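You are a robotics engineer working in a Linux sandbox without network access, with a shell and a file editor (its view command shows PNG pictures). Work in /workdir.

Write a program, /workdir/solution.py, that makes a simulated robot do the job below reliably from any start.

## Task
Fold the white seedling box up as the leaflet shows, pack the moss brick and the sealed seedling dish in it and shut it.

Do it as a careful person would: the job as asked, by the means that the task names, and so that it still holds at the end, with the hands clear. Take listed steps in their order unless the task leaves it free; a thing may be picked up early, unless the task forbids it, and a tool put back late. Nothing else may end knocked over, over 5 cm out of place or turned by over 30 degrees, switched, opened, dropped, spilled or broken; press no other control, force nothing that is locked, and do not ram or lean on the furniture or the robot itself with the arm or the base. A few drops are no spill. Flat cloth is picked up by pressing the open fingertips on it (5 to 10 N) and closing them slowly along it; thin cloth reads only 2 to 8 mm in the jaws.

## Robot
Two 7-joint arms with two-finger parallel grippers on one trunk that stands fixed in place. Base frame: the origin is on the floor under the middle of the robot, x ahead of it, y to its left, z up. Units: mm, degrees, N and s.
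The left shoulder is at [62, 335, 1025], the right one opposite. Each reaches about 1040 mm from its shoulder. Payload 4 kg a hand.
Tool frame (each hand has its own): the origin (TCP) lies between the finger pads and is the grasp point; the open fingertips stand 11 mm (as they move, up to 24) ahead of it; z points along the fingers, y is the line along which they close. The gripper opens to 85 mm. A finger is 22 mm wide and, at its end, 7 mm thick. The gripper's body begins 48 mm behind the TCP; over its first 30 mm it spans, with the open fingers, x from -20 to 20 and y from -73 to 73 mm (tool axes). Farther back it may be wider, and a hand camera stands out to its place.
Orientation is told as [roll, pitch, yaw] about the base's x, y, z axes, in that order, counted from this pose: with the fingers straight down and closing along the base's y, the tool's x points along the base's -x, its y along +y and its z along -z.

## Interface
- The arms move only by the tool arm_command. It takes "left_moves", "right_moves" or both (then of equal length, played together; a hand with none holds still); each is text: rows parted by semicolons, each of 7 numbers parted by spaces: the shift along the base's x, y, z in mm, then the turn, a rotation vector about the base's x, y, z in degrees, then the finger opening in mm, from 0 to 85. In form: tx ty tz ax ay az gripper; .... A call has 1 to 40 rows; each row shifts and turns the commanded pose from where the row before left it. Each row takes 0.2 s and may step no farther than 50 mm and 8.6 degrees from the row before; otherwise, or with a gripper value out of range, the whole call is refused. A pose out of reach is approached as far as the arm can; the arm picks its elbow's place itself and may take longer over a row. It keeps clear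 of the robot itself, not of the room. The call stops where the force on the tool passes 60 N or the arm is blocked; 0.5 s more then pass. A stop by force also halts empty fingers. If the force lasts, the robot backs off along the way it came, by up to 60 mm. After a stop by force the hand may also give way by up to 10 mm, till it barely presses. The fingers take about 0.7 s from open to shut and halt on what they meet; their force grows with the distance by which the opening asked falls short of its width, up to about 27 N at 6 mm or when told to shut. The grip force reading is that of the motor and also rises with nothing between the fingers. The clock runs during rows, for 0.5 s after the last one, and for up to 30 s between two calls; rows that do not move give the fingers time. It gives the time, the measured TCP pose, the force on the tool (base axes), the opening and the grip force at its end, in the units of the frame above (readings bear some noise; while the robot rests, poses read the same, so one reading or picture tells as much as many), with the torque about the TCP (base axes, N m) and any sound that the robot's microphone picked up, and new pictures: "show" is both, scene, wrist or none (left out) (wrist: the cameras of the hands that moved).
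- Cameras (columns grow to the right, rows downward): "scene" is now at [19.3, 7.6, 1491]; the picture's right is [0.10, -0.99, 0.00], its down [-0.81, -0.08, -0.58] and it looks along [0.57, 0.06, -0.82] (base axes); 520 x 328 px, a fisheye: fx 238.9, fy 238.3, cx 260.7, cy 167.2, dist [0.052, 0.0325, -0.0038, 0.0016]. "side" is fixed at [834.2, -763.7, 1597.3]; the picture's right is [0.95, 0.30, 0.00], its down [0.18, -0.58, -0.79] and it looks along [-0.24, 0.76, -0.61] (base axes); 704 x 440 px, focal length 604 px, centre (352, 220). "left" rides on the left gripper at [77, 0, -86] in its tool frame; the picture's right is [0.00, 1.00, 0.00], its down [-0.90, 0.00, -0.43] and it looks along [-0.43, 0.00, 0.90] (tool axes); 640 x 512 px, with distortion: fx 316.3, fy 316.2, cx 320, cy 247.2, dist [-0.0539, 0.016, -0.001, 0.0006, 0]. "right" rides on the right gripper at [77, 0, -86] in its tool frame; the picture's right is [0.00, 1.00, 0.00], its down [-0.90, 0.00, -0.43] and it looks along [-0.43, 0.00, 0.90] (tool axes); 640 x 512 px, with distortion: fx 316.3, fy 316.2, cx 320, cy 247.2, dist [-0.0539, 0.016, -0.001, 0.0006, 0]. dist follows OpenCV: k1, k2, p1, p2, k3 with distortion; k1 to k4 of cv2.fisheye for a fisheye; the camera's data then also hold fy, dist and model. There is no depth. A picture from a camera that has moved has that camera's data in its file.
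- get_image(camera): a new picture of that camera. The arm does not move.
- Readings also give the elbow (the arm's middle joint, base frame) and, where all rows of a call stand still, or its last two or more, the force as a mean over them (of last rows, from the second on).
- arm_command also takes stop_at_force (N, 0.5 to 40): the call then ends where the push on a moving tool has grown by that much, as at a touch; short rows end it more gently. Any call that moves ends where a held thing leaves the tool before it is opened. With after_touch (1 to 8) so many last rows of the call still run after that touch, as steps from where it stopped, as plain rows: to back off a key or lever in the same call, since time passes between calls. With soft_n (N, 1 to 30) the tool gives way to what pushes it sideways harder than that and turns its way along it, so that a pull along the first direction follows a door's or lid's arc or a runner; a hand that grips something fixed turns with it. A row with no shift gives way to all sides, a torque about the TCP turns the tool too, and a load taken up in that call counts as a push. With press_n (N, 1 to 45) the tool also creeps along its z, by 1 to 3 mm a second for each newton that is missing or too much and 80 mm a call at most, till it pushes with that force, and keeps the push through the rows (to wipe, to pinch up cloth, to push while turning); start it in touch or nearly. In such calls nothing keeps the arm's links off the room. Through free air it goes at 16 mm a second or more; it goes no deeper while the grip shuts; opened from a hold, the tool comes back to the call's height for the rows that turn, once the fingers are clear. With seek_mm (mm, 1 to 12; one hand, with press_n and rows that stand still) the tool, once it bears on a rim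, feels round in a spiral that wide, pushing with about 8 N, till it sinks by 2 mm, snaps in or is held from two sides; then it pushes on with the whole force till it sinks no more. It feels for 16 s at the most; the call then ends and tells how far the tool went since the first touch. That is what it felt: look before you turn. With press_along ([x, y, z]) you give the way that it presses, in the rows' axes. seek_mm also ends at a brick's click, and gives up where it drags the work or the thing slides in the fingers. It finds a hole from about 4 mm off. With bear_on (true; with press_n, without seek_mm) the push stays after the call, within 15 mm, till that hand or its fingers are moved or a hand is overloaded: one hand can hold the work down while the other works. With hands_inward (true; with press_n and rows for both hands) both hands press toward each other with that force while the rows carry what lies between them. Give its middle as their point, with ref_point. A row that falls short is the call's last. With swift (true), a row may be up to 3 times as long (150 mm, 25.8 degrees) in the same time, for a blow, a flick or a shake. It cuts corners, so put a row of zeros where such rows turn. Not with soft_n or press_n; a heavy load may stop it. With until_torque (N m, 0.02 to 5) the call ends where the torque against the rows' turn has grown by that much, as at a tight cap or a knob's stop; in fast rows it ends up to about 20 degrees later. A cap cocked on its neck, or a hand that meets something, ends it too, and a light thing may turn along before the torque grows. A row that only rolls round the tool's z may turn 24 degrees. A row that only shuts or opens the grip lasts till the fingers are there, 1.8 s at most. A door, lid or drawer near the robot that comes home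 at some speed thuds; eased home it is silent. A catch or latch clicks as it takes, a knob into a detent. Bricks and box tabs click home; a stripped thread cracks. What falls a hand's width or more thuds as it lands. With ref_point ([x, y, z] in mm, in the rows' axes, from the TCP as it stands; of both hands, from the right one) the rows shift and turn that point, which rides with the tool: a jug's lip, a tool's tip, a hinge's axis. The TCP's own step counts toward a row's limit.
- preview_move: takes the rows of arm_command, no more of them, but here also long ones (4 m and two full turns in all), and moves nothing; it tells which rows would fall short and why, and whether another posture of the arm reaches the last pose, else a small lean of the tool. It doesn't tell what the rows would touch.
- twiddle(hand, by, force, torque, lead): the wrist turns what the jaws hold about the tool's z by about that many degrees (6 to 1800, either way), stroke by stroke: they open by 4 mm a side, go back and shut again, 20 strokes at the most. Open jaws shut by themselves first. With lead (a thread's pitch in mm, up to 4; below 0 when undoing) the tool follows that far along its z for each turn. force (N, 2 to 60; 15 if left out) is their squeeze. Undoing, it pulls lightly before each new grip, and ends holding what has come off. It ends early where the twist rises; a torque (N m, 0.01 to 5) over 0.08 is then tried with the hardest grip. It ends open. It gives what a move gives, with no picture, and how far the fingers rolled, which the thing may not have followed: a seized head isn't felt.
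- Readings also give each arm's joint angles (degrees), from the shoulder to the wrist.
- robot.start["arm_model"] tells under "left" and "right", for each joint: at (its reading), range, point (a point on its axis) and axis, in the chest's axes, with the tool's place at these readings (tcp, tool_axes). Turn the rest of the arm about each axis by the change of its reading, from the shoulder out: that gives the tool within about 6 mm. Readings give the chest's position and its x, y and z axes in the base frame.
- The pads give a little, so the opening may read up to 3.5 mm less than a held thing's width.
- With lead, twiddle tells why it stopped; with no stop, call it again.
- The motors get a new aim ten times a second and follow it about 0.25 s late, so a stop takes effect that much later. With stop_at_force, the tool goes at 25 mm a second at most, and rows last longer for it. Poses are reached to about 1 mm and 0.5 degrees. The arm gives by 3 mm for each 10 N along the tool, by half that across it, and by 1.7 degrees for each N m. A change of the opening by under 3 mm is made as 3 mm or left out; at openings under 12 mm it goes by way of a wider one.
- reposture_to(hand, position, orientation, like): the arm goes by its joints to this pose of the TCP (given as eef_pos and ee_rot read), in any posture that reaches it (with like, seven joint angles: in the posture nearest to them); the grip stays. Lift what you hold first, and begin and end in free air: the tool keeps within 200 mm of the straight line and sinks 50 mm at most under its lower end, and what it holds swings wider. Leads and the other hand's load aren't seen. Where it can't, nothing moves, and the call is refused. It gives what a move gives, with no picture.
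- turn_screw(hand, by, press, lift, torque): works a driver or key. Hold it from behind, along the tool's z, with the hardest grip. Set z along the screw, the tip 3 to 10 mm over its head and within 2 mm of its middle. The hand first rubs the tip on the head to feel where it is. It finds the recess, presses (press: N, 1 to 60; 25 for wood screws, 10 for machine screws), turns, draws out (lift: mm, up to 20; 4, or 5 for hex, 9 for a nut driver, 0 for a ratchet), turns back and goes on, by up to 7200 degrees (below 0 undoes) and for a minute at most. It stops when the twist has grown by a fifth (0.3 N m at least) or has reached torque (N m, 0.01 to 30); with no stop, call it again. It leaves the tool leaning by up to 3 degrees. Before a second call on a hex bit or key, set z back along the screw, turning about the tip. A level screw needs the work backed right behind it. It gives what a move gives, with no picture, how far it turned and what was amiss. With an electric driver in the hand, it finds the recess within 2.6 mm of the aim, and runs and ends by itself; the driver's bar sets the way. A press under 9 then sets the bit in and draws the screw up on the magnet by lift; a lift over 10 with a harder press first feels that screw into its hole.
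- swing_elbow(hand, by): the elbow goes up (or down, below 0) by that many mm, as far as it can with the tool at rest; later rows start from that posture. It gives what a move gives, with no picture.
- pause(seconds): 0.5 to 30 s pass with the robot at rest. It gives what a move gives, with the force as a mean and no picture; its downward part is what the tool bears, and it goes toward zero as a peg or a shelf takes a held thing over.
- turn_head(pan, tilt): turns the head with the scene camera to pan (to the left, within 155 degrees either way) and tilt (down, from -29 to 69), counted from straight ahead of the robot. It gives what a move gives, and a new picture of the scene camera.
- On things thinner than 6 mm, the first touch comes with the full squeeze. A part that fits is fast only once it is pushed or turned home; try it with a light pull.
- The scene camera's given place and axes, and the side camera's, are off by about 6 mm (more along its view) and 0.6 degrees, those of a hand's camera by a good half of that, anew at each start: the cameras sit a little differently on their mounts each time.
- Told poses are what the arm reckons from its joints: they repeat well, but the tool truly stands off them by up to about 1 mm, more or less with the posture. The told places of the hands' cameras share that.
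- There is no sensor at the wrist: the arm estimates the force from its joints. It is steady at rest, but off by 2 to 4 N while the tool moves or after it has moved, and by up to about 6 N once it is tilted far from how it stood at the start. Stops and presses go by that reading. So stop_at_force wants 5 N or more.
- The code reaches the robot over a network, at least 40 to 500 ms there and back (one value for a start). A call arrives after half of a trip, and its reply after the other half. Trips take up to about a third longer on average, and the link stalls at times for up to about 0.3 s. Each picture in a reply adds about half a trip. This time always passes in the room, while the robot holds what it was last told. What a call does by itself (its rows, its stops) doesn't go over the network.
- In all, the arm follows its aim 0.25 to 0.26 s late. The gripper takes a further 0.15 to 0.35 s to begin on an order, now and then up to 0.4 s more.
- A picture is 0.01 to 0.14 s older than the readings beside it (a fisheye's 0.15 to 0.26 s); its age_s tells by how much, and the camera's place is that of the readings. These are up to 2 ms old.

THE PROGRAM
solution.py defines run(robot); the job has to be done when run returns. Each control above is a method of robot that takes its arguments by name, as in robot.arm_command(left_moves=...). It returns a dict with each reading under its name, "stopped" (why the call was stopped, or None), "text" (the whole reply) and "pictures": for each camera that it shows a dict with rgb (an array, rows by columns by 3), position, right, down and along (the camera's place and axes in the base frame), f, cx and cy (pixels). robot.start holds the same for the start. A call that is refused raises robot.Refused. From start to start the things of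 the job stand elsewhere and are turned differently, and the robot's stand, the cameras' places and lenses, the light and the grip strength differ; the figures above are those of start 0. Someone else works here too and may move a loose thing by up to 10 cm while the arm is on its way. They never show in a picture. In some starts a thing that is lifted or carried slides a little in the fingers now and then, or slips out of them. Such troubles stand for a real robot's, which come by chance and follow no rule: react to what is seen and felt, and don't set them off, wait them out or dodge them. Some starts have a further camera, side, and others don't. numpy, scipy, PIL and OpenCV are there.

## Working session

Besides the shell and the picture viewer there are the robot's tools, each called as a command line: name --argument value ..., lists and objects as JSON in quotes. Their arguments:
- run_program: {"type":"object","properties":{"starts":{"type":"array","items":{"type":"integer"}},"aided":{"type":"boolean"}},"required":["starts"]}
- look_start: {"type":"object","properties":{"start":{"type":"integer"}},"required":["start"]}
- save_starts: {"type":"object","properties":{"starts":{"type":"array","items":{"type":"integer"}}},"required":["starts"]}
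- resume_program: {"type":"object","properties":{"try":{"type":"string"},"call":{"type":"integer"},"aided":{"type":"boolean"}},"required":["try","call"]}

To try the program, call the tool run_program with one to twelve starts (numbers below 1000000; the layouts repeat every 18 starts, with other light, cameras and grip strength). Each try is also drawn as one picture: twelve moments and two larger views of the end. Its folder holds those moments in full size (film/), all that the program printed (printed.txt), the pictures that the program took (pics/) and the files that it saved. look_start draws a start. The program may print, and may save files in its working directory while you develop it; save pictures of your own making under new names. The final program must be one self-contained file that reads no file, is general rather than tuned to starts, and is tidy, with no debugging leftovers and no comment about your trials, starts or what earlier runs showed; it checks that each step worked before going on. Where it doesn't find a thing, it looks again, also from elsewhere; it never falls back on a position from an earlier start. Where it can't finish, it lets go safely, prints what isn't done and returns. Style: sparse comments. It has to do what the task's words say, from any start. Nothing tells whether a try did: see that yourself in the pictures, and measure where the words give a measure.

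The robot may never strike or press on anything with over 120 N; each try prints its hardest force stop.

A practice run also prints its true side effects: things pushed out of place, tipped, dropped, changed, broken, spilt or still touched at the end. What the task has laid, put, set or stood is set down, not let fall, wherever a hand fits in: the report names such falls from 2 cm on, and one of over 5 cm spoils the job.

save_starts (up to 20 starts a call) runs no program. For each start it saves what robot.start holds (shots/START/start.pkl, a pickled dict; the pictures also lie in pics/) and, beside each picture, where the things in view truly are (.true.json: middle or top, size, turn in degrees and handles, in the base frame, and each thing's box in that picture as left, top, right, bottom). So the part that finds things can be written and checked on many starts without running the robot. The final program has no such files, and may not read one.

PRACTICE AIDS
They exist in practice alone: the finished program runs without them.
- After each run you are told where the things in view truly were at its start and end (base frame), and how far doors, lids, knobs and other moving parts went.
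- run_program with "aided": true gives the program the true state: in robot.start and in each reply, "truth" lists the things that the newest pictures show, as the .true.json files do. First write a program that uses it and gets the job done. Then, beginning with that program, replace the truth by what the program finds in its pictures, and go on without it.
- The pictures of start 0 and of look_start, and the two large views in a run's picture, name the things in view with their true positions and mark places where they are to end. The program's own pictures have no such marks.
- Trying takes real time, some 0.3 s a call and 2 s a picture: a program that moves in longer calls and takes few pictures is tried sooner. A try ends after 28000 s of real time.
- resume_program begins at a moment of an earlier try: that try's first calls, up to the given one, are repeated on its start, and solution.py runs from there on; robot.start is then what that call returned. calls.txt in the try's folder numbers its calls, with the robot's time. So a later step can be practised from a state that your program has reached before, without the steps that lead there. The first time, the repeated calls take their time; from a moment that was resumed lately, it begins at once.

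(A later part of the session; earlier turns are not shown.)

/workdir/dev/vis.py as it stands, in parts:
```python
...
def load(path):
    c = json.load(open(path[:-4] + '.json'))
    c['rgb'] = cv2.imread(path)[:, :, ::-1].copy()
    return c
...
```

```bash
cd /workdir && cat dev/steps1.py dev/steps2.py
```

```text
SG = {R_: 1, L: -1}
OTHER = {R_: L, L: R_}
def hand(h, az=0, lean=0, toward=0):
    return tool(az, lean, toward) if h == R_ else tool(180 - az, lean, 180 - toward)
def cs(deg):
    return np.cos(np.radians(deg)), np.sin(np.radians(deg))

def locate(A):
    r = A.r.get_image(camera='side')
    T = {t['name'].replace('white seedling box', '').strip(): t for t in r['truth']}
    o, yaw = true_box(r)
    A.frame(o, yaw)

def hold(A, h, u, v, lean=22, g=50, n=36):
    R = hand(h, 0, lean)
    A.go(h, A.pose([u, v, 75], R, g, (11, 0, 0)), A.pose([u, v, 6], R, g, (11, 0, 0)), quiet=True)
    A.go(h, A.here(h), A.here(h), A.here(h), press_n=n, press_along=[0, 0, -1], bear_on=True, quiet=True)

def unhold(A, h, dz=75):
    A.go(h, A.here(h, [0, 0, 15], A.g[h] + 8), A.here(h, [0, 0, dz], A.g[h] + 8), quiet=True)
    A.sync(h)

def park(A, h):
    A.go(h, A.pose([SG[h] * 150, 0, 90], hand(h), 0), quiet=True)

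def side(A, h):
    s = SG[h]
    at = (-11, 0, 0)
    P = lambda u, z, lean=0: A.pose([s * u, 0, z], hand(h, 0, lean), 0, at)
    A.go(h, P(135, 70), P(132, 8), P(131, -2), quiet=True)
    al = list(A.F @ [-s, 0, 0])
    path = [P(131, -2)] * 6 + [P(90 + 41 * cs(t)[0], 41 * cs(t)[1]) for t in (8, 16, 24, 32, 40)]
    A.go(h, *path, press_n=15, press_along=al, quiet=True)
    def on(t):
        c, n = cs(t)
        if t <= 90:
            return P(86.5 + (41 - 3 * c) * c + 1.5 * n, 41 * n - 11, max(0, t - 50) / 4)
        return P(86.5 + 29 * c + 1.5 * n, 1.5 + 29 * n - 1.5 * c, (t - 50) / 4)
    A.go(h, P(140, 24), quiet=True); A.sync(h)
    A.go(h, P(135, 2), *[on(t) for t in range(20, 141, 10)], quiet=True)
    print(A.where(h, at), A.force(h), end=''); A.truth('side')
    A.go(h, on(120), on(100), on(80), P(125, 35, 15), P(125, 70, 15), quiet=True)

def ears(A, h):
    s = SG[h]
    for e in (-1, 1):
        P = lambda u, v, z=18: A.pose([s * u, e * v, z], hand(h, 0, 15), 0)
        A.go(h, P(125, 97, 70), P(125, 97), *[P(u, v) for u, v in [(90, 97), (65, 90), (52, 65), (52, 45), (60, 33)]], quiet=True)
        A.truth('side')
        A.go(h, P(50, 30), P(45, 30, 30), P(45, 30, 75), quiet=True)

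def tray1(A):
    A.play({h: [A.pose([SG[h] * 170, -20, 220], hand(h, az), 0) for az in (270, 180, 90, 0)] for h in SG}, quiet=True)
    for h in (R_, L):
        park(A, h)
        locate(A)
        hold(A, OTHER[h], -SG[h] * 35, 0)
        side(A, h)
        park(A, h)
        unhold(A, OTHER[h])
    for h in (R_, L):
        park(A, h)
        locate(A)
        hold(A, OTHER[h], -SG[h] * 45, 0, 25, 20)
        ears(A, h)
        park(A, h)
        unhold(A, OTHER[h])
    park(A, R_)

def rep(A, h, at=(0, 0, 0), cam='side'):
    print(A.where(h, at), A.force(h), end=''); A.truth(cam)

def hold_back(A, h, u=0, v=5, lean=30, g=44, n=42):
    R = tool(90, lean, 90)
    A.go(h, A.pose([u, v, 90], R, g, (11, 0, 0)), A.pose([u, v, 6], R, g, (11, 0, 0)), quiet=True)
    A.go(h, A.here(h), A.here(h), A.here(h), A.here(h), press_n=n, press_along=[0, 0, -1], bear_on=True)

def front_pry(A):
    h = R_
    at = (11, 0, 0)
    P = lambda v, z, lean=0: A.pose([0, v, z], tool(90, lean, 270), 0, at)
    A.go(h, P(-165, 90), quiet=True)
    hold_back(A, L)
    A.go(h, P(-162, 8), P(-158, -1.5), P(-152, -1.5), P(-143, -1.5), quiet=True)
    arc = lambda t: np.array([0, -39 * cs(t)[0], 39 * cs(t)[1]])
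    t0 = 0
    for ts, dn in (((0, 0, 0, 4, 10, 18, 26), 5), ((32, 38, 44, 50), 32), ((56, 62, 68, 74), 55)):
        A.go(h, *[A.here(h, arc(t) - arc(t0)) for t in ts], press_n=18, press_along=list(A.F @ [0, cs(dn)[0], -cs(dn)[1]]), quiet=True)
        t0 = ts[-1]
        rep(A, h, at)
    A.go(h, P(-150, 45), P(-175, 40), quiet=True); A.sync(h)
    rep(A, h, at)

def chain(a, b, c, d, off=1.5):
    e = lambda t: np.array([-cs(t)[0], cs(t)[1]])
    t = a + b + c
    return np.array([-66.5, 1.4]) + 41 * e(a) + 7 * e(a + b) + d * e(t) - off * np.array([cs(t)[1], cs(t)[0]])

def front_lift(A):
    h, lean = R_, 20
    def P(a, b, c, back=0):
        if a + b + c < 90 - lean:
            q = chain(a, b, c, 38, 0) - 14 * np.array([-cs(lean)[1], cs(lean)[0]])
        else:
            q = chain(a, b, c, 24)
        return A.pose([0, q[0] - back, q[1]], tool(90, lean, 270), 0, (11, 0, 0))
    A.go(h, P(0, 2, 29, 12), P(0, 2, 29), quiet=True)
    for q in [(2, 4, 40), (12, 6, 42), (25, 7, 43), (40, 8, 44), (55, 8, 45), (68, 8, 46), (76, 8, 46)]:
        A.go(h, P(*q), quiet=True)
    A.go(h, P(55, 6, 40), P(30, 3, 29, 10), A.pose([40, -150, 110], tool(70, lean, 270), 0), quiet=True)
    rep(A, h)

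def hold_ears(A, lean=12):
    R = tool(90, lean, 90)
    def PL(s, dz=0):
        c, n = cs(s)
        return A.pose([46 - (86.5 + 33 * c - 41 * n), 72 - (s - 63) / 3, 1.4 + 33 * n + 41 * c + dz], R, 85)
    PR = lambda u, z: A.pose([u, 10, z], hand(R_, 0, 15), 0, (-11, 0, 0))
    A.play({L: [PL(63, 40), PL(63, 10), PL(63, -3)], R_: [PR(120, 80), PR(120, 25), PR(106, 25)]}, quiet=True)
    rep(A, L)
    A.play({L: [PL(s, -3) for s in (70, 77, 84, 90)], R_: [PR(u, 25) for u in (98, 93, 88, 85)]}, quiet=True)
    rep(A, L)
    A.go(L, A.here(L), A.here(L), A.here(L), press_n=20, press_along=[0, 0, -1], bear_on=True)
    A.go(R_, PR(110, 30), PR(120, 90), quiet=True)
    rep(A, L)

def roll2(A):
    h = R_
    def P(a, b, c, d, off=1.5, back=15):
        R = rot(X, -back) @ tool(0, 12, 0)
        t = a + b + c
        n = np.array([0, -cs(t)[1], -cs(t)[0]])
        k = corner(R, n)
        return A.pose([10, *chain(a, b, c, d, off)], R, 0, (0, *k[1:])) if 0 else A.pose([10 + (R @ k)[0], *chain(a, b, c, d, off)], R, 0, k)
    R = tool(0, 12, 0)
    A.go(h, A.pose([80, -150, 120], R, 0), A.pose([10, -175, 80], R, 0), A.pose([10, -172, 40], R, 0), P(26, 3, 29, 24, 8, 0), P(40, 5, 38, 28, 1.5, 0), quiet=True)
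    for q in [(55, 7, 42, 31, 1.5, 0), (72, 9, 47, 30, 1.5, 0), (88, 11, 50, 28, 1.5, 5), (90, 10, 50, 13), (90, 20, 56, 12, -1), (90, 32, 58, 14, -3), (90, 46, 58, 17, -3), (90, 62, 58, 9, -3), (90, 78, 58, 10, -4), (90, 92, 58, 11, -4), (90, 100, 58, 14, -4), (90, 97, 70, 20, -3), (90, 92, 82, 24, -3), (90, 92, 90, 24, -5), (90, 92, 90, 26, -10)]:
        A.go(h, P(*q), quiet=True)
        print(A.last.get('sound') or '', end=''); rep(A, h)

def squeeze(A):
    h = R_
    def P(v, z, g, back=0, out=8):
        return A.pose([10, v, z], rot(X, -back) @ tool(0, out, 0), g)
    for q in [(-41, 47, 0, 10), (-48, 48, 14, 10), (-55, 49, 24, 10), (-61, 50, 32, 10)]:
        A.go(h, P(*q), P(*q), quiet=True)
        rep(A, h)
    for q in [(-61, 38, 30, 3), (-60, 34, 19), (-60, 27, 16), (-61, 21, 13), (-62, 16, 0), (-62.5, 11, 0), (-63, 6, 0)]:
        A.go(h, P(*q), P(*q), quiet=True)
        print(A.last['right_grip_width'], A.last['right_gripper_force'], A.last.get('sound') or '', end=''); rep(A, h)
    A.go(h, P(-61, 10, 20), P(-61, 10, 20), P(-61, 10, 20), quiet=True)
    rep(A, h)
    A.go(h, P(-55, 10, 55), P(-55, 10, 55), P(-55, 10, 55), P(-55, 70, 55), quiet=True)
    rep(A, h)

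def press_ridge(A):
    R = tool(90, 20, 180)
    P = lambda v, z: A.pose([-40, v, z], R, 0)
    A.go(R_, A.here(R_, [0, 0, 3], 14), A.here(R_, [0, 0, 3], 14), A.here(R_, [0, 0, 3], 14), quiet=True)
    A.go(R_, A.pose([45, -61.5, 19], tool(0, 22, 0), 14), quiet=True)
    A.go(R_, A.here(R_, g=0), A.here(R_, g=0), quiet=True)
    A.go(L, A.here(L, [0, 0, 40]), A.pose([-40, 60, 90], tool(90, 15, 135), 0), P(-60, 70), P(-62, 56), quiet=True)
    A.go(R_, A.here(R_, g=13), A.here(R_, g=13), A.here(R_, g=13), quiet=True)
    rep(A, L)
    for n in (15, 25, 35, 45):
        A.go(L, *[A.here(L)] * 5, press_n=n, press_along=[0, 0, -1], bear_on=True, quiet=True)
        print(A.last.get('sound') or '', end=''); rep(A, L)
    A.go(R_, *[A.here(R_, g=0)] * 3, quiet=True)
    print(A.last.get('sound') or '', end=''); rep(A, L)
    A.go(L, A.here(L, [0, 0, 40]), quiet=True)
    rep(A, L)
    A.go(R_, *[A.here(R_, g=30)] * 3, quiet=True)
    rep(A, R_)
```

```bash
cd /workdir && cat dev/steps3.py; cat dev/kin.py; cat dev/vis.py; cat dev/view.py; cat dev/mk.sh
```

```text
def back_ear(A, h):
    s = SG[h]
    P = lambda u, v, z=18: A.pose([s * u, v, z], hand(h, 0, 15), 0)
    A.go(h, P(60, 105, 80), P(60, 105), *[P(u, v) for u, v in [(55, 80), (50, 55), (54, 38), (62, 30), (68, 28)]], quiet=True)
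    rep(A, h)
    A.go(h, P(72, 28), quiet=True)
    rep(A, h)
    A.go(h, P(50, 22), P(45, 22, 30), P(45, 22, 75), quiet=True)
    rep(A, h)

def pull(A, h, dv):
    R = hand(h, 0, 10)
    A.go(h, A.pose([0, -63, 70], R, 30), A.pose([0, -63, 18], R, 30), *[A.pose([0, -63, 18], R, 0)] * 3, quiet=True)
    A.go(h, A.here(h, [0, dv, 0]), quiet=True, step=20)
    A.go(h, *[A.here(h, g=30)] * 3, A.here(h, [0, 0, 60], 30), quiet=True)

def tip_tray(A):
    h = R_
    hold_back(A, L, 0, 103, 36, 40, 30)
    R = tool(90, 20, 270)
    def P(t, r=134.4, hh=30):
        c, n = cs(t)
        return A.pose([0, 66.5 - r * c + hh * n, 1.4 + r * n + hh * c], R, 0, (11, 0, 0))
    A.go(h, A.pose([60, -110, 110], R, 0), P(0, 150, 70), P(0, 145), P(0, 132), quiet=True)
    for t in range(10, 91, 20):
        A.go(h, *[P(k, 131) for k in (t - 15, t - 10, t - 5, t) if k > 0], quiet=True)
        rep(A, h, (11, 0, 0))
    A.go(h, *[P(t, 134) for t in (80, 70, 60, 50, 42)], P(40, 170), quiet=True)
    rep(A, h)

def locate_lid(A):
    r = A.r.get_image(camera='side')
    T = {t['name'].replace('white seedling box', '').strip(): t for t in r['truth']}
    yaw = T['']['yaw']
    p = np.array(T['lid']['pivot'], float); p[2] = 740
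    A.frame(p - rot(Z, yaw) @ [0, 107.5, 0], yaw)

def flat_fold(A, h, P, w, end=170):
    """P(r, z, lean): r outward from the hinge."""
    A.go(h, P(w + 8, 70), P(w + 5, 8), P(w + 3.5, -2), quiet=True)
    al = list(unit(P(0, 0)[0] - P(10, 0)[0]))
    path = [P(w + 3.5, -2)] * 6 + [P(3.5 + w * cs(t)[0], w * cs(t)[1]) for t in (8, 16, 24, 32, 40, 48)]
    A.go(h, *path, press_n=15, press_along=al, quiet=True)
    def on(t):
        c, n = cs(t)
        if t <= 90:
            return P((w - 3 * c) * c + 1.5 * n, w * n - 11, max(0, t - 50) / 4)
        return P((w - 10) * c + 1.5 * n, 1.5 + (w - 10) * n - 1.5 * c, max(0, min(20, (t - 50) / 4, (170 - t) / 2)))
    A.go(h, P(w + 12, 24), quiet=True); A.sync(h)
    A.go(h, P(w + 8, 2), *[on(t) for t in range(20, end + 1, 10)], quiet=True)
    if end > 160: A.go(h, on(180), on(185), on(185), quiet=True)
    rep(A, h)
    A.go(h, *[on(t) for t in (150, 120, 100, 90) if t < end], P(40 if end < 160 else 15, 35, 15), P(40, 70, 15), quiet=True)
    rep(A, h)

def wing(A, h):
    s = SG[h]
    flat_fold(A, h, lambda r, z, lean=0: A.pose([s * (82 + r), 180, z], hand(h, 0, lean), 0, (-11, 0, 0)), 33)

def flap(A, h):
    flat_fold(A, h, lambda r, z, lean=0: A.pose([0, 230.3 + r, z], tool(90, lean, 90), 0, (-11, 0, 0)), 32.7)

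def flatten(A, h, P, w):
    def on(t):
        c, n = cs(t)
        return P((w - 10) * c + 1.5 * n, 1.5 + (w - 10) * n - 1.5 * c, max(0, min(20, 175 - t)))
    A.go(h, P(20, 70, 15), P(15, 22, 15), *[on(t) for t in range(90, 181, 10)], P(12 - w, 1.5), P(12 - w, 1.5), quiet=True)
    rep(A, h)
    A.go(h, on(150), on(120), on(100), on(90), P(15, 35, 15), P(20, 70, 15), quiet=True)
    rep(A, h)

def tray_down(A, h):
    R = hand(h, 90)
    A.go(h, A.pose([0, 60, 170], R, 0), A.pose([0, 28, 60], R, 0), quiet=True)
    A.go(h, A.pose([0, 28, 5], R, 0), step=6, quiet=True)
    rep(A, h)
    A.go(h, A.pose([0, 0, 120], R, 0), quiet=True)
    rep(A, h)

def lid_pt(b, l, r, off=1.4):
    t = b + l
    return np.array([66.5, 1.4]) + 41 * np.array(cs(b)) + r * np.array(cs(t)) + off * np.array([cs(t)[1], -cs(t)[0]])

def close1(A, H=R_, N=L):
    R = tool(270, 28, 270)
    PH = lambda a, g: A.pose([SG[H] * 86.5, -37 - a * cs(28)[1], 28 + a * cs(28)[0]], R, g)
    A.go(H, A.pose([100, -20, 170], hand(H, 0), 30), A.pose([100, -50, 150], hand(H, -45), 30), PH(70, 30), PH(0, 30), *[PH(0, 0)] * 3, quiet=True)
    A.go(H, A.here(H, [0, 0, -4]), quiet=True)
    print(A.last[H + '_grip_width'], end=''); rep(A, H)
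    RN = tool(90)
    def P(b, l, back=0):
        if l == 0 and b < 90:
            q = lid_pt(b, 0, 124) - [0, 18]
        else:
            q = lid_pt(b, l, 105)
        return A.pose([-10, q[0] + back, q[1]], RN, 0, (-11, 0, 0))
    A.go(N, A.pose([-100, 230, 200], tool(135), 0), A.pose([-10, 230, 200], RN, 0), P(37, 0, 20), P(37, 0), quiet=True)
    A.go(N, *[P(b, 0) for b in range(45, 90, 7)], P(90, 0), quiet=True)
    rep(A, N)
    for l in (20, 35, 46):
        A.go(N, P(90, l - 10), P(90, l - 5), P(90, l), quiet=True)
        print(A.force(H), end=''); rep(A, N)
    A.go(H, *[PH(0, 20)] * 3, PH(60, 20), quiet=True)
    rep(A, N)
    for l in (60, 68, 74, 80, 86):
        A.go(N, P(90, l - 5), P(90, l), quiet=True)
        rep(A, N)

def close2(A, H=R_, N=L):
    R = tool(270, 25, 270)
    PH = lambda a, g: A.pose([SG[H] * 86.5, -35 - a * cs(25)[1], 26 + a * cs(25)[0]], R, g)
    A.go(H, A.pose([100, -20, 170], hand(H, 0), 30), A.pose([100, -50, 150], hand(H, -45), 30), PH(70, 30), PH(0, 30), *[PH(0, 0)] * 3, quiet=True)
    A.go(H, A.here(H, [0, 0, -4]), quiet=True)
    RN = tool(90, 6, 90)
    un = -15 * SG[H]
    def P(b, l, r=110, d=(0, 0)):
        q = (lid_pt(b, 0, 124) - [0, 14] if l == 0 and b < 90 else lid_pt(b, l, r)) + d
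        return A.pose([un, *q], RN, 0, (-11, 0, 0))
    A.go(N, A.pose([-100, 230, 200], tool(135), 0), A.pose([-10, 230, 200], RN, 0), P(37, 0, d=(20, 0)), P(37, 0), quiet=True)
    A.go(N, *[P(b, 0) for b in range(45, 90, 7)], *[P(90, l) for l in range(0, 39, 6)], quiet=True)
    rep(A, N)
    top = lambda l: P(90, l, 124.2, (-9, -0.5))
    A.go(N, P(90, 37, 117), P(90, 38, 125), top(38), quiet=True)
    rep(A, N)
    A.go(H, *[PH(0, 20)] * 3, PH(40, 20), A.pose([SG[H] * 170, -110, 110], R, 0), quiet=True)
    rep(A, N)
    for l in (50, 62, 70, 74, 78):
        A.go(N, top(l - 4), top(l), quiet=True)
        rep(A, N)

def tuck(A, H=R_, N=L):
    RN = tool(90, 6, 90)
    un = -15 * SG[H]
    top = lambda l, r=124.2: A.pose([un, *(lid_pt(90, l, r) + (-9, -0.5))], RN, 0, (-11, 0, 0))
    R = rot(Y, 12 * SG[H]) @ tool(270, 25, 270)
    PH = lambda v, z: A.pose([SG[H] * 50, v, z], R, 0, (-11, 0, 0))
    A.go(H, PH(-100, 80), PH(-70, 58), PH(-53, 58), quiet=True)
    rep(A, H)
    for l in (74, 78):
        A.go(N, top(l), quiet=True)
        rep(A, N)
    A.go(H, PH(-80, 65), PH(-120, 110), quiet=True)
    for l in (82, 86, 89, 91, 93):
        A.go(N, top(l, 124.2 - (l - 78) * 1.5), quiet=True)
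        rep(A, N)
    A.go(N, A.here(N, [0, 0, 6]), quiet=True)
    rep(A, N)
    A.go(N, A.here(N, [0, 0, 14]), quiet=True)
    rep(A, N)

def tuck2(A, H=R_, N=L):
    s = SG[H]
    RN = rot(Y, -18 * s) @ tool(90, 14, 90)
    un = -15 * s
    top = lambda l, r=124.2: A.pose([un, *(lid_pt(90, l, r) + (-7, -0.5))], RN, 0, (-11, -7 * s, 0))
    print(RN @ [0, 1, 0])
    A.go(N, top(70), quiet=True)
    rep(A, N)
    R = tool(270, 28, 270)
    PH = lambda v, z: A.pose([s * 12, v, z], R, 70, (-11, 0, 0))
    A.go(H, PH(-110, 80), PH(-70, 58), PH(-57, 58), quiet=True)
    rep(A, H)
    A.go(H, PH(-52, 58), quiet=True)
    rep(A, H)
    for l in (74, 77):
        A.go(N, top(l), quiet=True)
        rep(A, N)
    if A.force(N)[2] > 8: return
    A.go(H, PH(-80, 65), PH(-120, 110), quiet=True)
    for l in (82, 86, 89, 91, 93):
        A.go(N, top(l, 124.2 - (l - 78) * 0.7), quiet=True)
        rep(A, N)
        if A.force(N)[2] > 25: break
    A.go(N, A.here(N, [0, 0, 8]), quiet=True)
    rep(A, N)
    A.go(N, A.here(N, [0, 0, 14]), quiet=True)
    rep(A, N)

def tuck3(A, H=R_, N=L):
    s = SG[H]
    RN = tool(90, 6, 90)
    un = -15 * s
    top = lambda l, r=124.2: A.pose([un, *(lid_pt(90, l, r) + (-9, -0.5))], RN, 0, (-11, 0, 0))
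    R = rot(Y, 10 * s) @ tool(270, 26, 270)
    PH = lambda v, z: A.pose([s * 50, v, z], R, 0, (-11, 0, 0))
    A.go(H, PH(-100, 80), PH(-70, 58), PH(-54, 56), PH(-54, 49), quiet=True)
    A.go(H, *[A.here(H)] * 3, press_n=15, press_along=[0, 0, -1], bear_on=True, quiet=True)
    print(A.where(H, (-11, 0, 0)), end=''); rep(A, H)
    for l in (66, 70, 74, 77, 79):
        A.go(N, top(l), quiet=True)
        rep(A, N)
        if A.force(N)[2] > 25: return
    A.go(H, PH(-62, 58), PH(-90, 75), PH(-120, 110), quiet=True)
    rep(A, N)
    for l in (83, 87, 89, 91, 93):
        A.go(N, top(l, 124.2 - (l - 78) * 0.7), quiet=True)
        rep(A, N)
        if A.force(N)[2] > 25: break
    A.go(N, A.here(N, [0, 0, 8]), quiet=True)
    rep(A, N)
    A.go(N, A.here(N, [0, 0, 14]), quiet=True)
    rep(A, N)

def flap_pt(b, l, f, d, off=1.4):
    t = b + l + f
    return lid_pt(b, l, 122.8, 0) + d * np.array(cs(t)) + off * np.array([cs(t)[1], -cs(t)[0]])

def close3(A, H=R_, N=L):
    s = SG[H]
    R = tool(270, 25, 270)
    PH = lambda a, g: A.pose([s * 86.5, -35 - a * cs(25)[1], 26 + a * cs(25)[0]], R, g)
    A.go(H, A.pose([100, -20, 170], hand(H, 0), 30), A.pose([100, -50, 150], hand(H, -45), 30), PH(70, 30), PH(0, 30), *[PH(0, 0)] * 3, quiet=True)
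    A.go(H, A.here(H, [0, 0, -4]), quiet=True)
    RN = tool(270)
    un = -20 * s
    def P(b, l, r=110, d=(0, 0)):
        q = (lid_pt(b, 0, 124) - [0, 14] if l == 0 and b < 90 else lid_pt(b, l, r)) + d
        return A.pose([un, *q], RN, 0, (11, 0, 0))
    A.go(N, A.pose([-100, 230, 200], tool(225), 0), A.pose([un, 230, 200], RN, 0), P(37, 0, d=(20, 0)), P(37, 0), quiet=True)
    A.go(N, *[P(b, 0) for b in range(45, 90, 7)], *[P(90, l) for l in range(0, 39, 6)], quiet=True)
    rep(A, N)
    Q = lambda l, f, d=20, lean=0: A.pose([un, *flap_pt(90, l, f, d)], tool(270, lean, 270), 0, (-11, 0, 0))
    A.go(N, P(90, 37, 117), P(90, 38, 125), P(90, 38, 124.2, (-12, 0)), Q(38, 56), quiet=True)
    rep(A, N)
    A.go(H, *[PH(0, 20)] * 3, PH(40, 20), A.pose([s * 170, -80, 110], R, 20), quiet=True)
    rep(A, N)
    RB = tool(90, 12, 90)
    B = lambda u, v, z: A.pose([u, v, z], RB, 50, (-11, 0, 0))
    A.go(H, A.pose([s * 190, 0, 110], hand(H, -30), 50), A.pose([s * 190, 110, 110], hand(H, 45), 50), B(s * 120, 110, 60), B(un, 100, 45), B(un, 75, 34), B(un, 67.5, 34), quiet=True)
    rep(A, H)
    for q in [(46, 62, 20, 3), (54, 72, 20, 6), (62, 84, 20, 9), (68, 96, 20, 12), (72, 104, 20, 12), (76, 104, 20, 12), (78, 103, 20, 12)]:
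        A.go(N, Q(*q), quiet=True)
        rep(A, N)
    A.go(N, A.here(N, [0, -8, 1]), quiet=True)
    rep(A, N)
    T = lambda v, z: A.pose([un, v, z], RN, 0)
    A.go(N, A.here(N, [0, -4, 30]), T(-45, 80), T(-45, 44), quiet=True)
    rep(A, N)
    A.go(N, T(-45, 40), quiet=True)
    rep(A, N)
    A.play({N: [T(-45, 60), T(-65, 120)], H: [B(un, 90, 40), B(un, 100, 120)]}, quiet=True)
    rep(A, N)
    A.r.pause(seconds=20)
    rep(A, N)

def close4(A, H=R_, N=L):
    s = SG[H]
    R = tool(270, 25, 270)
    PH = lambda a, g: A.pose([s * 86.5, -35 - a * cs(25)[1], 26 + a * cs(25)[0]], R, g)
    A.go(H, A.pose([100, -20, 170], hand(H, 0), 30), A.pose([100, -50, 150], hand(H, -45), 30), PH(70, 30), PH(0, 30), *[PH(0, 0)] * 3, quiet=True)
    A.go(H, A.here(H, [0, 0, -4]), quiet=True)
    RN = tool(90, 6, 90)
    un = -45 * s
    def P(b, l, r=110, d=(0, 0)):
        q = (lid_pt(b, 0, 124) - [0, 14] if l == 0 and b < 90 else lid_pt(b, l, r)) + d
        return A.pose([un, *q], RN, 0, (-11, 0, 0))
    A.go(N, A.pose([-100, 230, 200], tool(135), 0), A.pose([un, 230, 200], RN, 0), P(37, 0, d=(20, 0)), P(37, 0), quiet=True)
    A.go(N, *[P(b, 0) for b in range(45, 90, 7)], *[P(90, l) for l in range(0, 39, 6)], quiet=True)
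    top = lambda l: P(90, l, 124.2, (-9, -0.5))
    A.go(N, P(90, 37, 117), P(90, 38, 125), top(38), quiet=True)
    A.go(H, *[PH(0, 20)] * 3, PH(40, 20), A.pose([s * 150, -100, 110], R, 0), quiet=True)
    A.go(N, top(44), top(50), quiet=True)
    rep(A, N)
    Q = lambda l, f, d=20, lean=10, dz=0: A.pose([35 * s, *(flap_pt(90, l, f, d) + [0, dz])], rot(Y, 10 * s) @ tool(270, lean, 270), 0, (-11, 0, 0))
    A.go(H, A.pose([s * 120, -90, 150], tool(270, 15, 290), 0), Q(50, 47, dz=25), Q(51, 58), quiet=True)
    rep(A, H)
    print(A.last['left_elbow'], A.last['right_elbow'])
    RB = tool(90, 12, 90)
    B = lambda v, z: A.pose([0, v, z], RB, 80, (-11, 0, 0))
    A.go(N, A.here(N, [0, 5, 20]), A.pose([un, 60, 140], RB, 80), B(90, 80), B(78, 32), B(67.5, 32), quiet=True)
    rep(A, N)
    for q in [(56, 72), (62, 84), (68, 96), (72, 104), (76, 104), (78, 103)]:
        A.go(H, Q(*q), quiet=True)
        rep(A, H)
    A.go(H, A.here(H, [0, -8, 1]), quiet=True)
    rep(A, H)
    T = lambda v, z: A.pose([20 * s, v, z], tool(270), 0)
    A.go(H, A.here(H, [0, -4, 30]), T(-45, 80), T(-45, 44), quiet=True)
    rep(A, H)
    A.go(H, T(-45, 41), quiet=True)
    rep(A, H)
    A.play({H: [T(-45, 60), T(-65, 120)], N: [B(90, 40), B(100, 120)]}, quiet=True)
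    rep(A, H)
    A.r.pause(seconds=30)
    rep(A, H)

class Arm:
    def __init__(s, m, chest, side):
        s.q0 = np.array(m['at']); s.lim = np.array(m['range']); s.side = side
        s.pt = np.array(m['point']) + chest; s.ax = np.array(m['axis'])
        s.tcp = np.array(m['tcp']) + chest; s.R = np.array(m['tool_axes']).T
    def fk(s, q):
        R, t, P, A = np.eye(3), np.zeros(3), [], []
        for p, a, d in zip(s.pt, s.ax, q - s.q0):
            P.append(R @ p + t); A.append(R @ a)
            Q = rot(a, d)
            t = t + R @ (p - Q @ p); R = R @ Q
        return R @ s.tcp + t, R @ s.R, np.array(P), np.array(A)
    def swivel(s, q):
        P = s.fk(q)[2]
        n = unit(P[5] - P[1]); up = unit(Z - n[2] * n); out = s.side * np.cross(up, n)
        e = P[3] - P[1]
        return np.degrees(np.arctan2(e @ out, e @ up))
    def ik(s, p, R, sw, q):
        q = np.array(q, float)
        for i in range(60):
            p1, R1, P, A = s.fk(q)
            w = s.swivel(q)
            e = np.r_[(p - p1) / 300, Rot.from_matrix(R @ R1.T).as_rotvec(), np.radians(sw - w)]
            if np.abs(e).max() < 1e-3: break
            J = np.vstack([np.cross(A, p1 - P).T / 300, A.T, [(s.swivel(q + 0.1 * d) - w) * 10 if k < 4 else 0 for k, d in enumerate(np.eye(7))]])
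            dq = np.degrees(J.T @ np.linalg.solve(J @ J.T + 1e-3 * np.eye(7), e))
            q += dq * min(1, 20 / np.abs(dq).max())
        return q, np.abs(e).max()
import numpy as np, cv2, json
def load(path):
    c = json.load(open(path[:-4] + '.json'))
    c['rgb'] = cv2.imread(path)[:, :, ::-1].copy()
    return c
def project(c, P):
    P = np.asarray(P, float)
    d = P - np.array(c['position'])
    x, y, z = d @ np.array(c['right']), d @ np.array(c['down']), d @ np.array(c['along'])
    k = c.get('dist')
    if c.get('model') == 'fisheye':
        r = np.hypot(x, y) + 1e-9; t = np.arctan2(r, z)
        td = t * (1 + k[0]*t**2 + k[1]*t**4 + k[2]*t**6 + k[3]*t**8)
        a, b = x / r * td, y / r * td
    else:
        z = np.maximum(z, 1e-3)
        a, b = x / z, y / z
        if k is not None:
            r2 = np.minimum(a*a + b*b, 4); s = 1 + k[0]*r2 + k[1]*r2**2 + k[4]*r2**3
            a, b = a*s + 2*k[2]*a*b + k[3]*(r2 + 2*a*a), b*s + k[2]*(r2 + 2*b*b) + 2*k[3]*a*b
    return np.stack([c['cx'] + c['f']*a, c['cy'] + c.get('fy', c['f'])*b], -1)
def ortho(c, o, yaw, ur, vr, s):
    yaw = np.radians(yaw)
    u = np.array([np.cos(yaw), np.sin(yaw), 0]); v = np.array([-u[1], u[0], 0])
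    U, V = np.meshgrid(np.arange(ur[0], ur[1], 1/s), np.arange(vr[1], vr[0], -1/s))
    q = project(c, np.array(o) + U[..., None]*u + V[..., None]*v).astype(np.float32)
    return cv2.remap(c['rgb'], q[..., 0], q[..., 1], cv2.INTER_CUBIC)
def grid(im, ur, vr, s, st=20):
    im = im.copy()
    for a in range(int(np.ceil(ur[0]/st))*st, int(ur[1]), st):
        for b in range(int(np.ceil(vr[0]/st))*st, int(vr[1]), st):
            cv2.circle(im, (int((a-ur[0])*s), int((vr[1]-b)*s)), 1, (255,0,0), -1)
        cv2.putText(im, str(a), (int((a-ur[0])*s)-10, 12), 0, 0.4, (255,255,0))
    for b in range(int(np.ceil(vr[0]/st))*st, int(vr[1]), st):
        cv2.putText(im, str(b), (0, int((vr[1]-b)*s)+4), 0, 0.4, (255,255,0))
    return im
def save(n, im): cv2.imwrite(n, np.ascontiguousarray(im[:, :, ::-1]))
import cv2,numpy as np,glob,sys
sys.path.insert(0,'dev'); import vis
run=sorted(glob.glob('runs/%s_*'%sys.argv[1]))[0]
ctr=[float(x) for x in sys.argv[2].split(',')]
ims=[]
for spec in sys.argv[3:]:
    cam,i=spec.split(':'); f=sorted(glob.glob(run+'/pics/*%s.png'%cam))[int(i)]
    im=cv2.imread(f)
    if cam in('side','scene'):
        p=vis.project(vis.load(f),ctr[:2]+[770]); x,y=int(p[0]),int(p[1]); w=int(ctr[2]) if len(ctr)>2 else 110
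        if cam=='scene': w//=2
        im=cv2.copyMakeBorder(im,300,300,300,300,0)[y+300-int(w*.8):y+300+int(w*.8),x+300-w:x+300+w]
    ims.append(cv2.resize(im,(560,448),interpolation=cv2.INTER_CUBIC))
n=3 if len(ims)>4 else 2
while len(ims)%n: ims.append(ims[0]*0)
cv2.imwrite('tmp/a.png',np.vstack([np.hstack(ims[i:i+n]) for i in range(0,len(ims),n)]))
#!/bin/bash
cat dev/lib1.py dev/steps1.py dev/steps2.py dev/steps3.py - > solution.py
```

```bash
cd /workdir && ls runs | tail -15; ls shots/0 shots/0/pics; cat shots/0/pics/*scene*.true.json | head -c 3000; cat tmp/top2.py
```

```text
042_start13
043_start13
044_start13
045_start13
046_start13
047_start13
048_start13
049_start13
050_start13
051_start13
052_start13
053_start13
054_start13
055_start13
056_start13
shots/0:
pics
start.pkl

shots/0/pics:
000_left.json
000_left.png
000_left.true.json
000_right.json
000_right.png
000_right.true.json
000_scene.json
000_scene.png
000_scene.true.json
000_side.json
000_side.png
000_side.true.json
{"time_s": 0.0, "things": [{"name": "white seedling box", "centre": [496.0, 175.0, 741.0], "size": [173.0, 133.0, 3.0], "yaw": -43.0, "tilt": 0, "foot_top_z": [740.0, 743.0], "box": [200, 154, 257, 202]}, {"name": "moss brick", "centre": [679.0, 54.0, 748.0], "size": [75.0, 48.0, 17.0], "yaw": 31.0, "tilt": 0, "foot_top_z": [740.0, 757.0], "box": [255, 133, 273, 151]}, {"name": "white seedling box inside", "top": [497.0, 176.0, 743.0], "size": [146.0, 96.0], "yaw": -43.0}, {"name": "sealed seedling dish", "centre": [606.0, -26.0, 748.0], "size": [54.0, 54.0, 17.0], "yaw": -105.0, "tilt": 0, "foot_top_z": [740.0, 757.0], "box": [275, 151, 289, 164]}, {"name": "white seedling box left lid wing", "centre": [542.0, 367.0, 741.0], "handles": [[541.0, 380.0, 741.0]], "moves": "turns", "axis":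 [0.68, 0.73, 0.0], "pivot": [552.0, 355.0, 741.0], "now": 0.0, "shut_open": [90.0, 0.0], "box": [175, 153, 194, 171]}, {"name": "white seedling box left back ear", "centre": [477.0, 311.0, 741.0], "handles": [[495.0, 318.0, 741.0]], "moves": "turns", "axis": [0.73, -0.68, 0.0], "pivot": [460.0, 295.0, 741.0], "now": 0.0, "shut_open": [90.0, 0.0], "box": [187, 171, 199, 184]}, {"name": "white seedling box lid flap", "centre": [665.0, 355.0, 741.0], "handles": [[671.0, 362.0, 741.0]], "moves": "turns", "axis": [0.73, -0.68, 0.0], "pivot": [654.0, 343.0, 741.0], "now": 0.0, "shut_open": [90.0, 0.0], "box": [180, 131, 210, 151]}, {"name": "white seedling box lid", "centre": [612.0, 299.0, 741.0], "moves": "turns", "axis": [0.73, -0.68, 0.0], "pivot": [569.0, 254.0, 741.0], "now": -0.0, "shut_open": [90.0, 0.0], "box": [180, 133, 228, 171]}, {"name": "white seedling box right front ear", "centre": [513.0, 37.0, 741.0], "handles": [[497.0, 26.0, 741.0]], "moves": "turns", "axis": [-0.73, 0.68, 0.0], "pivot": [531.0, 55.0, 741.0], "now": -0.0, "shut_open": [90.0, 0.0], "box": [257, 170, 270, 183]}, {"name": "white seedling box back wall", "centre": [556.0, 239.0, 741.0], "moves": "turns", "axis": [0.73, -0.68, 0.0], "pivot": [541.0, 224.0, 741.0], "now": -0.0, "shut_open": [90.0, 0.0], "box": [194, 148, 235, 178]}, {"name": "box leaflet", "centre": [812.0, 407.0, 873.0], "size": [420.0, 193.0, 265.0], "yaw": -49.0, "tilt": 0, "foot_top_z": [740.0, 1005.0], "box": [135, 48, 241, 150]}, {"name": "white seedling box inner wall", "centre": [404.0, 77.0, 741.0], "handles": [[396.0, 68.0, 741.0]], "moves": "turns", "axis": [-0.73, 0.68, 0.0], "pivot": [418.0, 92.0, 741.0], "now": 0.0, "shut_open": [90.0, 0.0], "box": [229, 184, 270, 218]}, {"name": "white seedling box left side", "centre":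 [418.0, 248.0, 741.0], "moves": "turns", "axis": [0.68, 0.73, 0.0], "pivot": [433.0, 234.0, 741.0], "now": 0.0, "shut_open": [90.0, 0.0], "box": [191, 179, 219, 207]}, {"name": "white seedling box wall top", "centre": [420.0, 94.0, 741.0], "moves": "turns", "axis": [-0.73, 0.68, 0.0], "pivot": [422.0, 97.0, 741.0], "now": -0.0, "shut_open": [90.0, 0.0], "box": [227, 183, 264, 211]}, {"name":import sys; sys.path.insert(0,'dev')
from vis import *
ims=[]
for n in [int(a) for a in sys.argv[1:]]:
    c=load(f'shots/{n}/pics/000_scene.png')
    ur,vr,s=(-650,600),(100,1100),0.4
    im=ortho(c,(0,0,740),-90,ur,vr,s).copy()
    im=grid(im,ur,vr,s,100)
    cv2.putText(im,str(n),(30,36),0,0.8,(255,255,0),2)
    ims.append(im)
save('tmp/a.png',np.vstack([np.hstack(ims[i:i+3]) for i in range(0,len(ims),3)]))
```

View /workdir/start0/pics/000_scene.png

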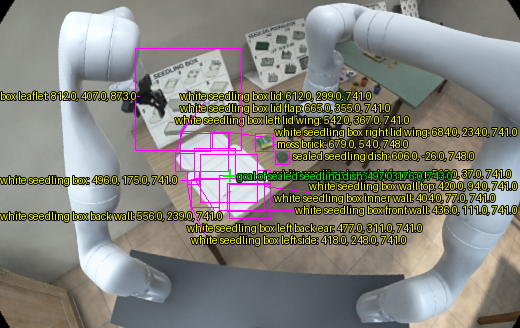

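View /workdir/start0/pics/000_side.png

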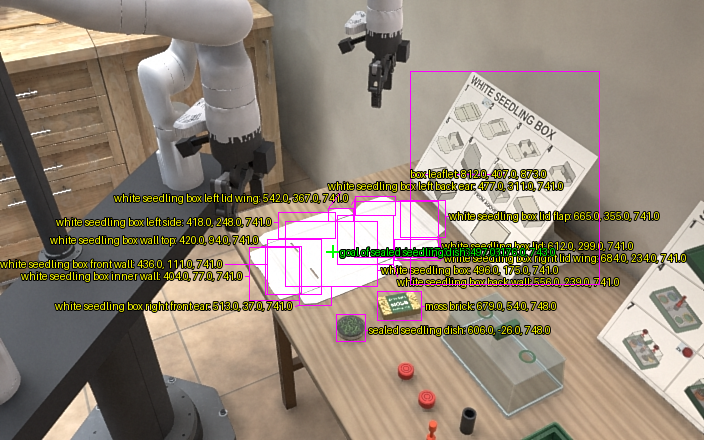

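```bash
cd /workdir && python3 tmp/top2.py 0 1 2 3 4 5 && cp tmp/a.png tmp/l0.png && python3 tmp/top2.py 6 7 8 9 10 11 && cp tmp/a.png tmp/l1.png && python3 tmp/top2.py 12 13 14 15 16 17 && cp tmp/a.png tmp/l2.png; python3 - <<'E'
import json,glob,numpy as np
for n in range(18):
    T={}
    for f in glob.glob(f'shots/{n}/pics/*.true.json'):
        for t in json.load(open(f))['things']: T[t['name']]=t
    s='%2d '%n
    for k in ['white seedling box','moss brick','sealed seedling dish','box leaflet']:
        t=T.get(k)
        s+=' | '+(('%4.0f %4.0f %4.0f'%(t['centre'][0],t['centre'][1],t['yaw'])) if t else '   -    -    - ')
    print(s, T['white seedling box']['foot_top_z'][0], T['moss brick']['size'], T['sealed seedling dish']['size'][0], [k for k in T if not k.startswith('white seedling box') and k not in ('moss brick','sealed seedling dish','box leaflet')])
E
```

```text
 0  |  496  175  -43 |  679   54   31 |  606  -26 -105 |  812  407  -49 740.0 [75.0, 48.0, 17.0] 54.0 []
 1  |  604   85   77 |  793  -36 -151 |  669 -187  -65 |    -    -    -  740.0 [75.0, 48.0, 17.0] 54.0 ['red vent plug', 'orange float']
 2  |  450 -210 -100 |  593 -421   22 |  388 -416  162 |    -    -    -  740.0 [75.0, 48.0, 17.0] 54.0 ['red vent plug', 'clear dome', 'orange float', 'black gauge tube']
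 3  |  434  136  -75 |  615  -51  -32 |  743   52  -26 |    -    -    -  740.0 [75.0, 48.0, 17.0] 54.0 ['red vent plug']
 4  |  535   -4   -8 |  497 -197 -144 |  643 -217   85 |    -    -    -  740.0 [75.0, 48.0, 17.0] 54.0 ['red vent plug', 'orange float']
 5  |  435  -34  -76 |  709 -110  -62 |  599 -234 -164 |  836  197  -50 740.0 [75.0, 48.0, 17.0] 54.0 ['red vent plug']
 6  |  493  127  106 |  702  -97   62 |  393 -163  -93 |    -    -    -  740.0 [75.0, 48.0, 17.0] 54.0 ['red vent plug', 'clear dome']
 7  |  413   76  -58 |  501  -96 -133 |  567 -169 -145 |  754  353  -47 740.0 [75.0, 48.0, 17.0] 54.0 ['red vent plug']
 8  |  419   98  -78 |  743   23  -45 |  652  -47 -108 |    -    -    -  740.0 [75.0, 48.0, 17.0] 54.0 ['red vent plug']
 9  |  417   98  -89 |  580  -98  123 |  346  -94  104 |    -    -    -  740.0 [75.0, 48.0, 17.0] 54.0 ['clear dome', 'red vent plug', 'black gauge tube', 'orange float']
10  |  423  139  -52 |  631   66  148 |  501  -56  -82 |  761  435  -45 740.0 [75.0, 48.0, 17.0] 54.0 ['red vent plug']
11  |  498  238  -63 |  588   35   18 |  785  162 -120 |  771  498  -45 740.0 [75.0, 48.0, 17.0] 54.0 []
12  |  451  204  -21 |  694   -1  154 |  716  113 -140 |  803  404  -54 740.0 [75.0, 48.0, 17.0] 54.0 []
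13  |  478  129  -78 |  712  -54   27 |  546  -74  115 |    -    -    -  740.0 [75.0, 48.0, 17.0] 54.0 ['red vent plug']
14  |  516  142  -24 |  737   76   40 |  606  -87  -21 |    -    -    -  740.0 [75.0, 48.0, 17.0] 54.0 ['red vent plug']
15  |  420  136 -107 |  512 -129   -8 |  668 -117   83 |    -    -    -  740.0 [75.0, 48.0, 17.0] 54.0 ['clear dome', 'red vent plug']
16  |  383 -232 -115 |  332 -479   49 |  600 -475   46 |    -    -    -  740.0 [75.0, 48.0, 17.0] 54.0 ['clear dome', 'red vent plug', 'black gauge tube']
17  |  589   48  -42 |  714 -130  172 |  581 -163  -62 |    -    -    -  740.0 [75.0, 48.0, 17.0] 54.0 []
```

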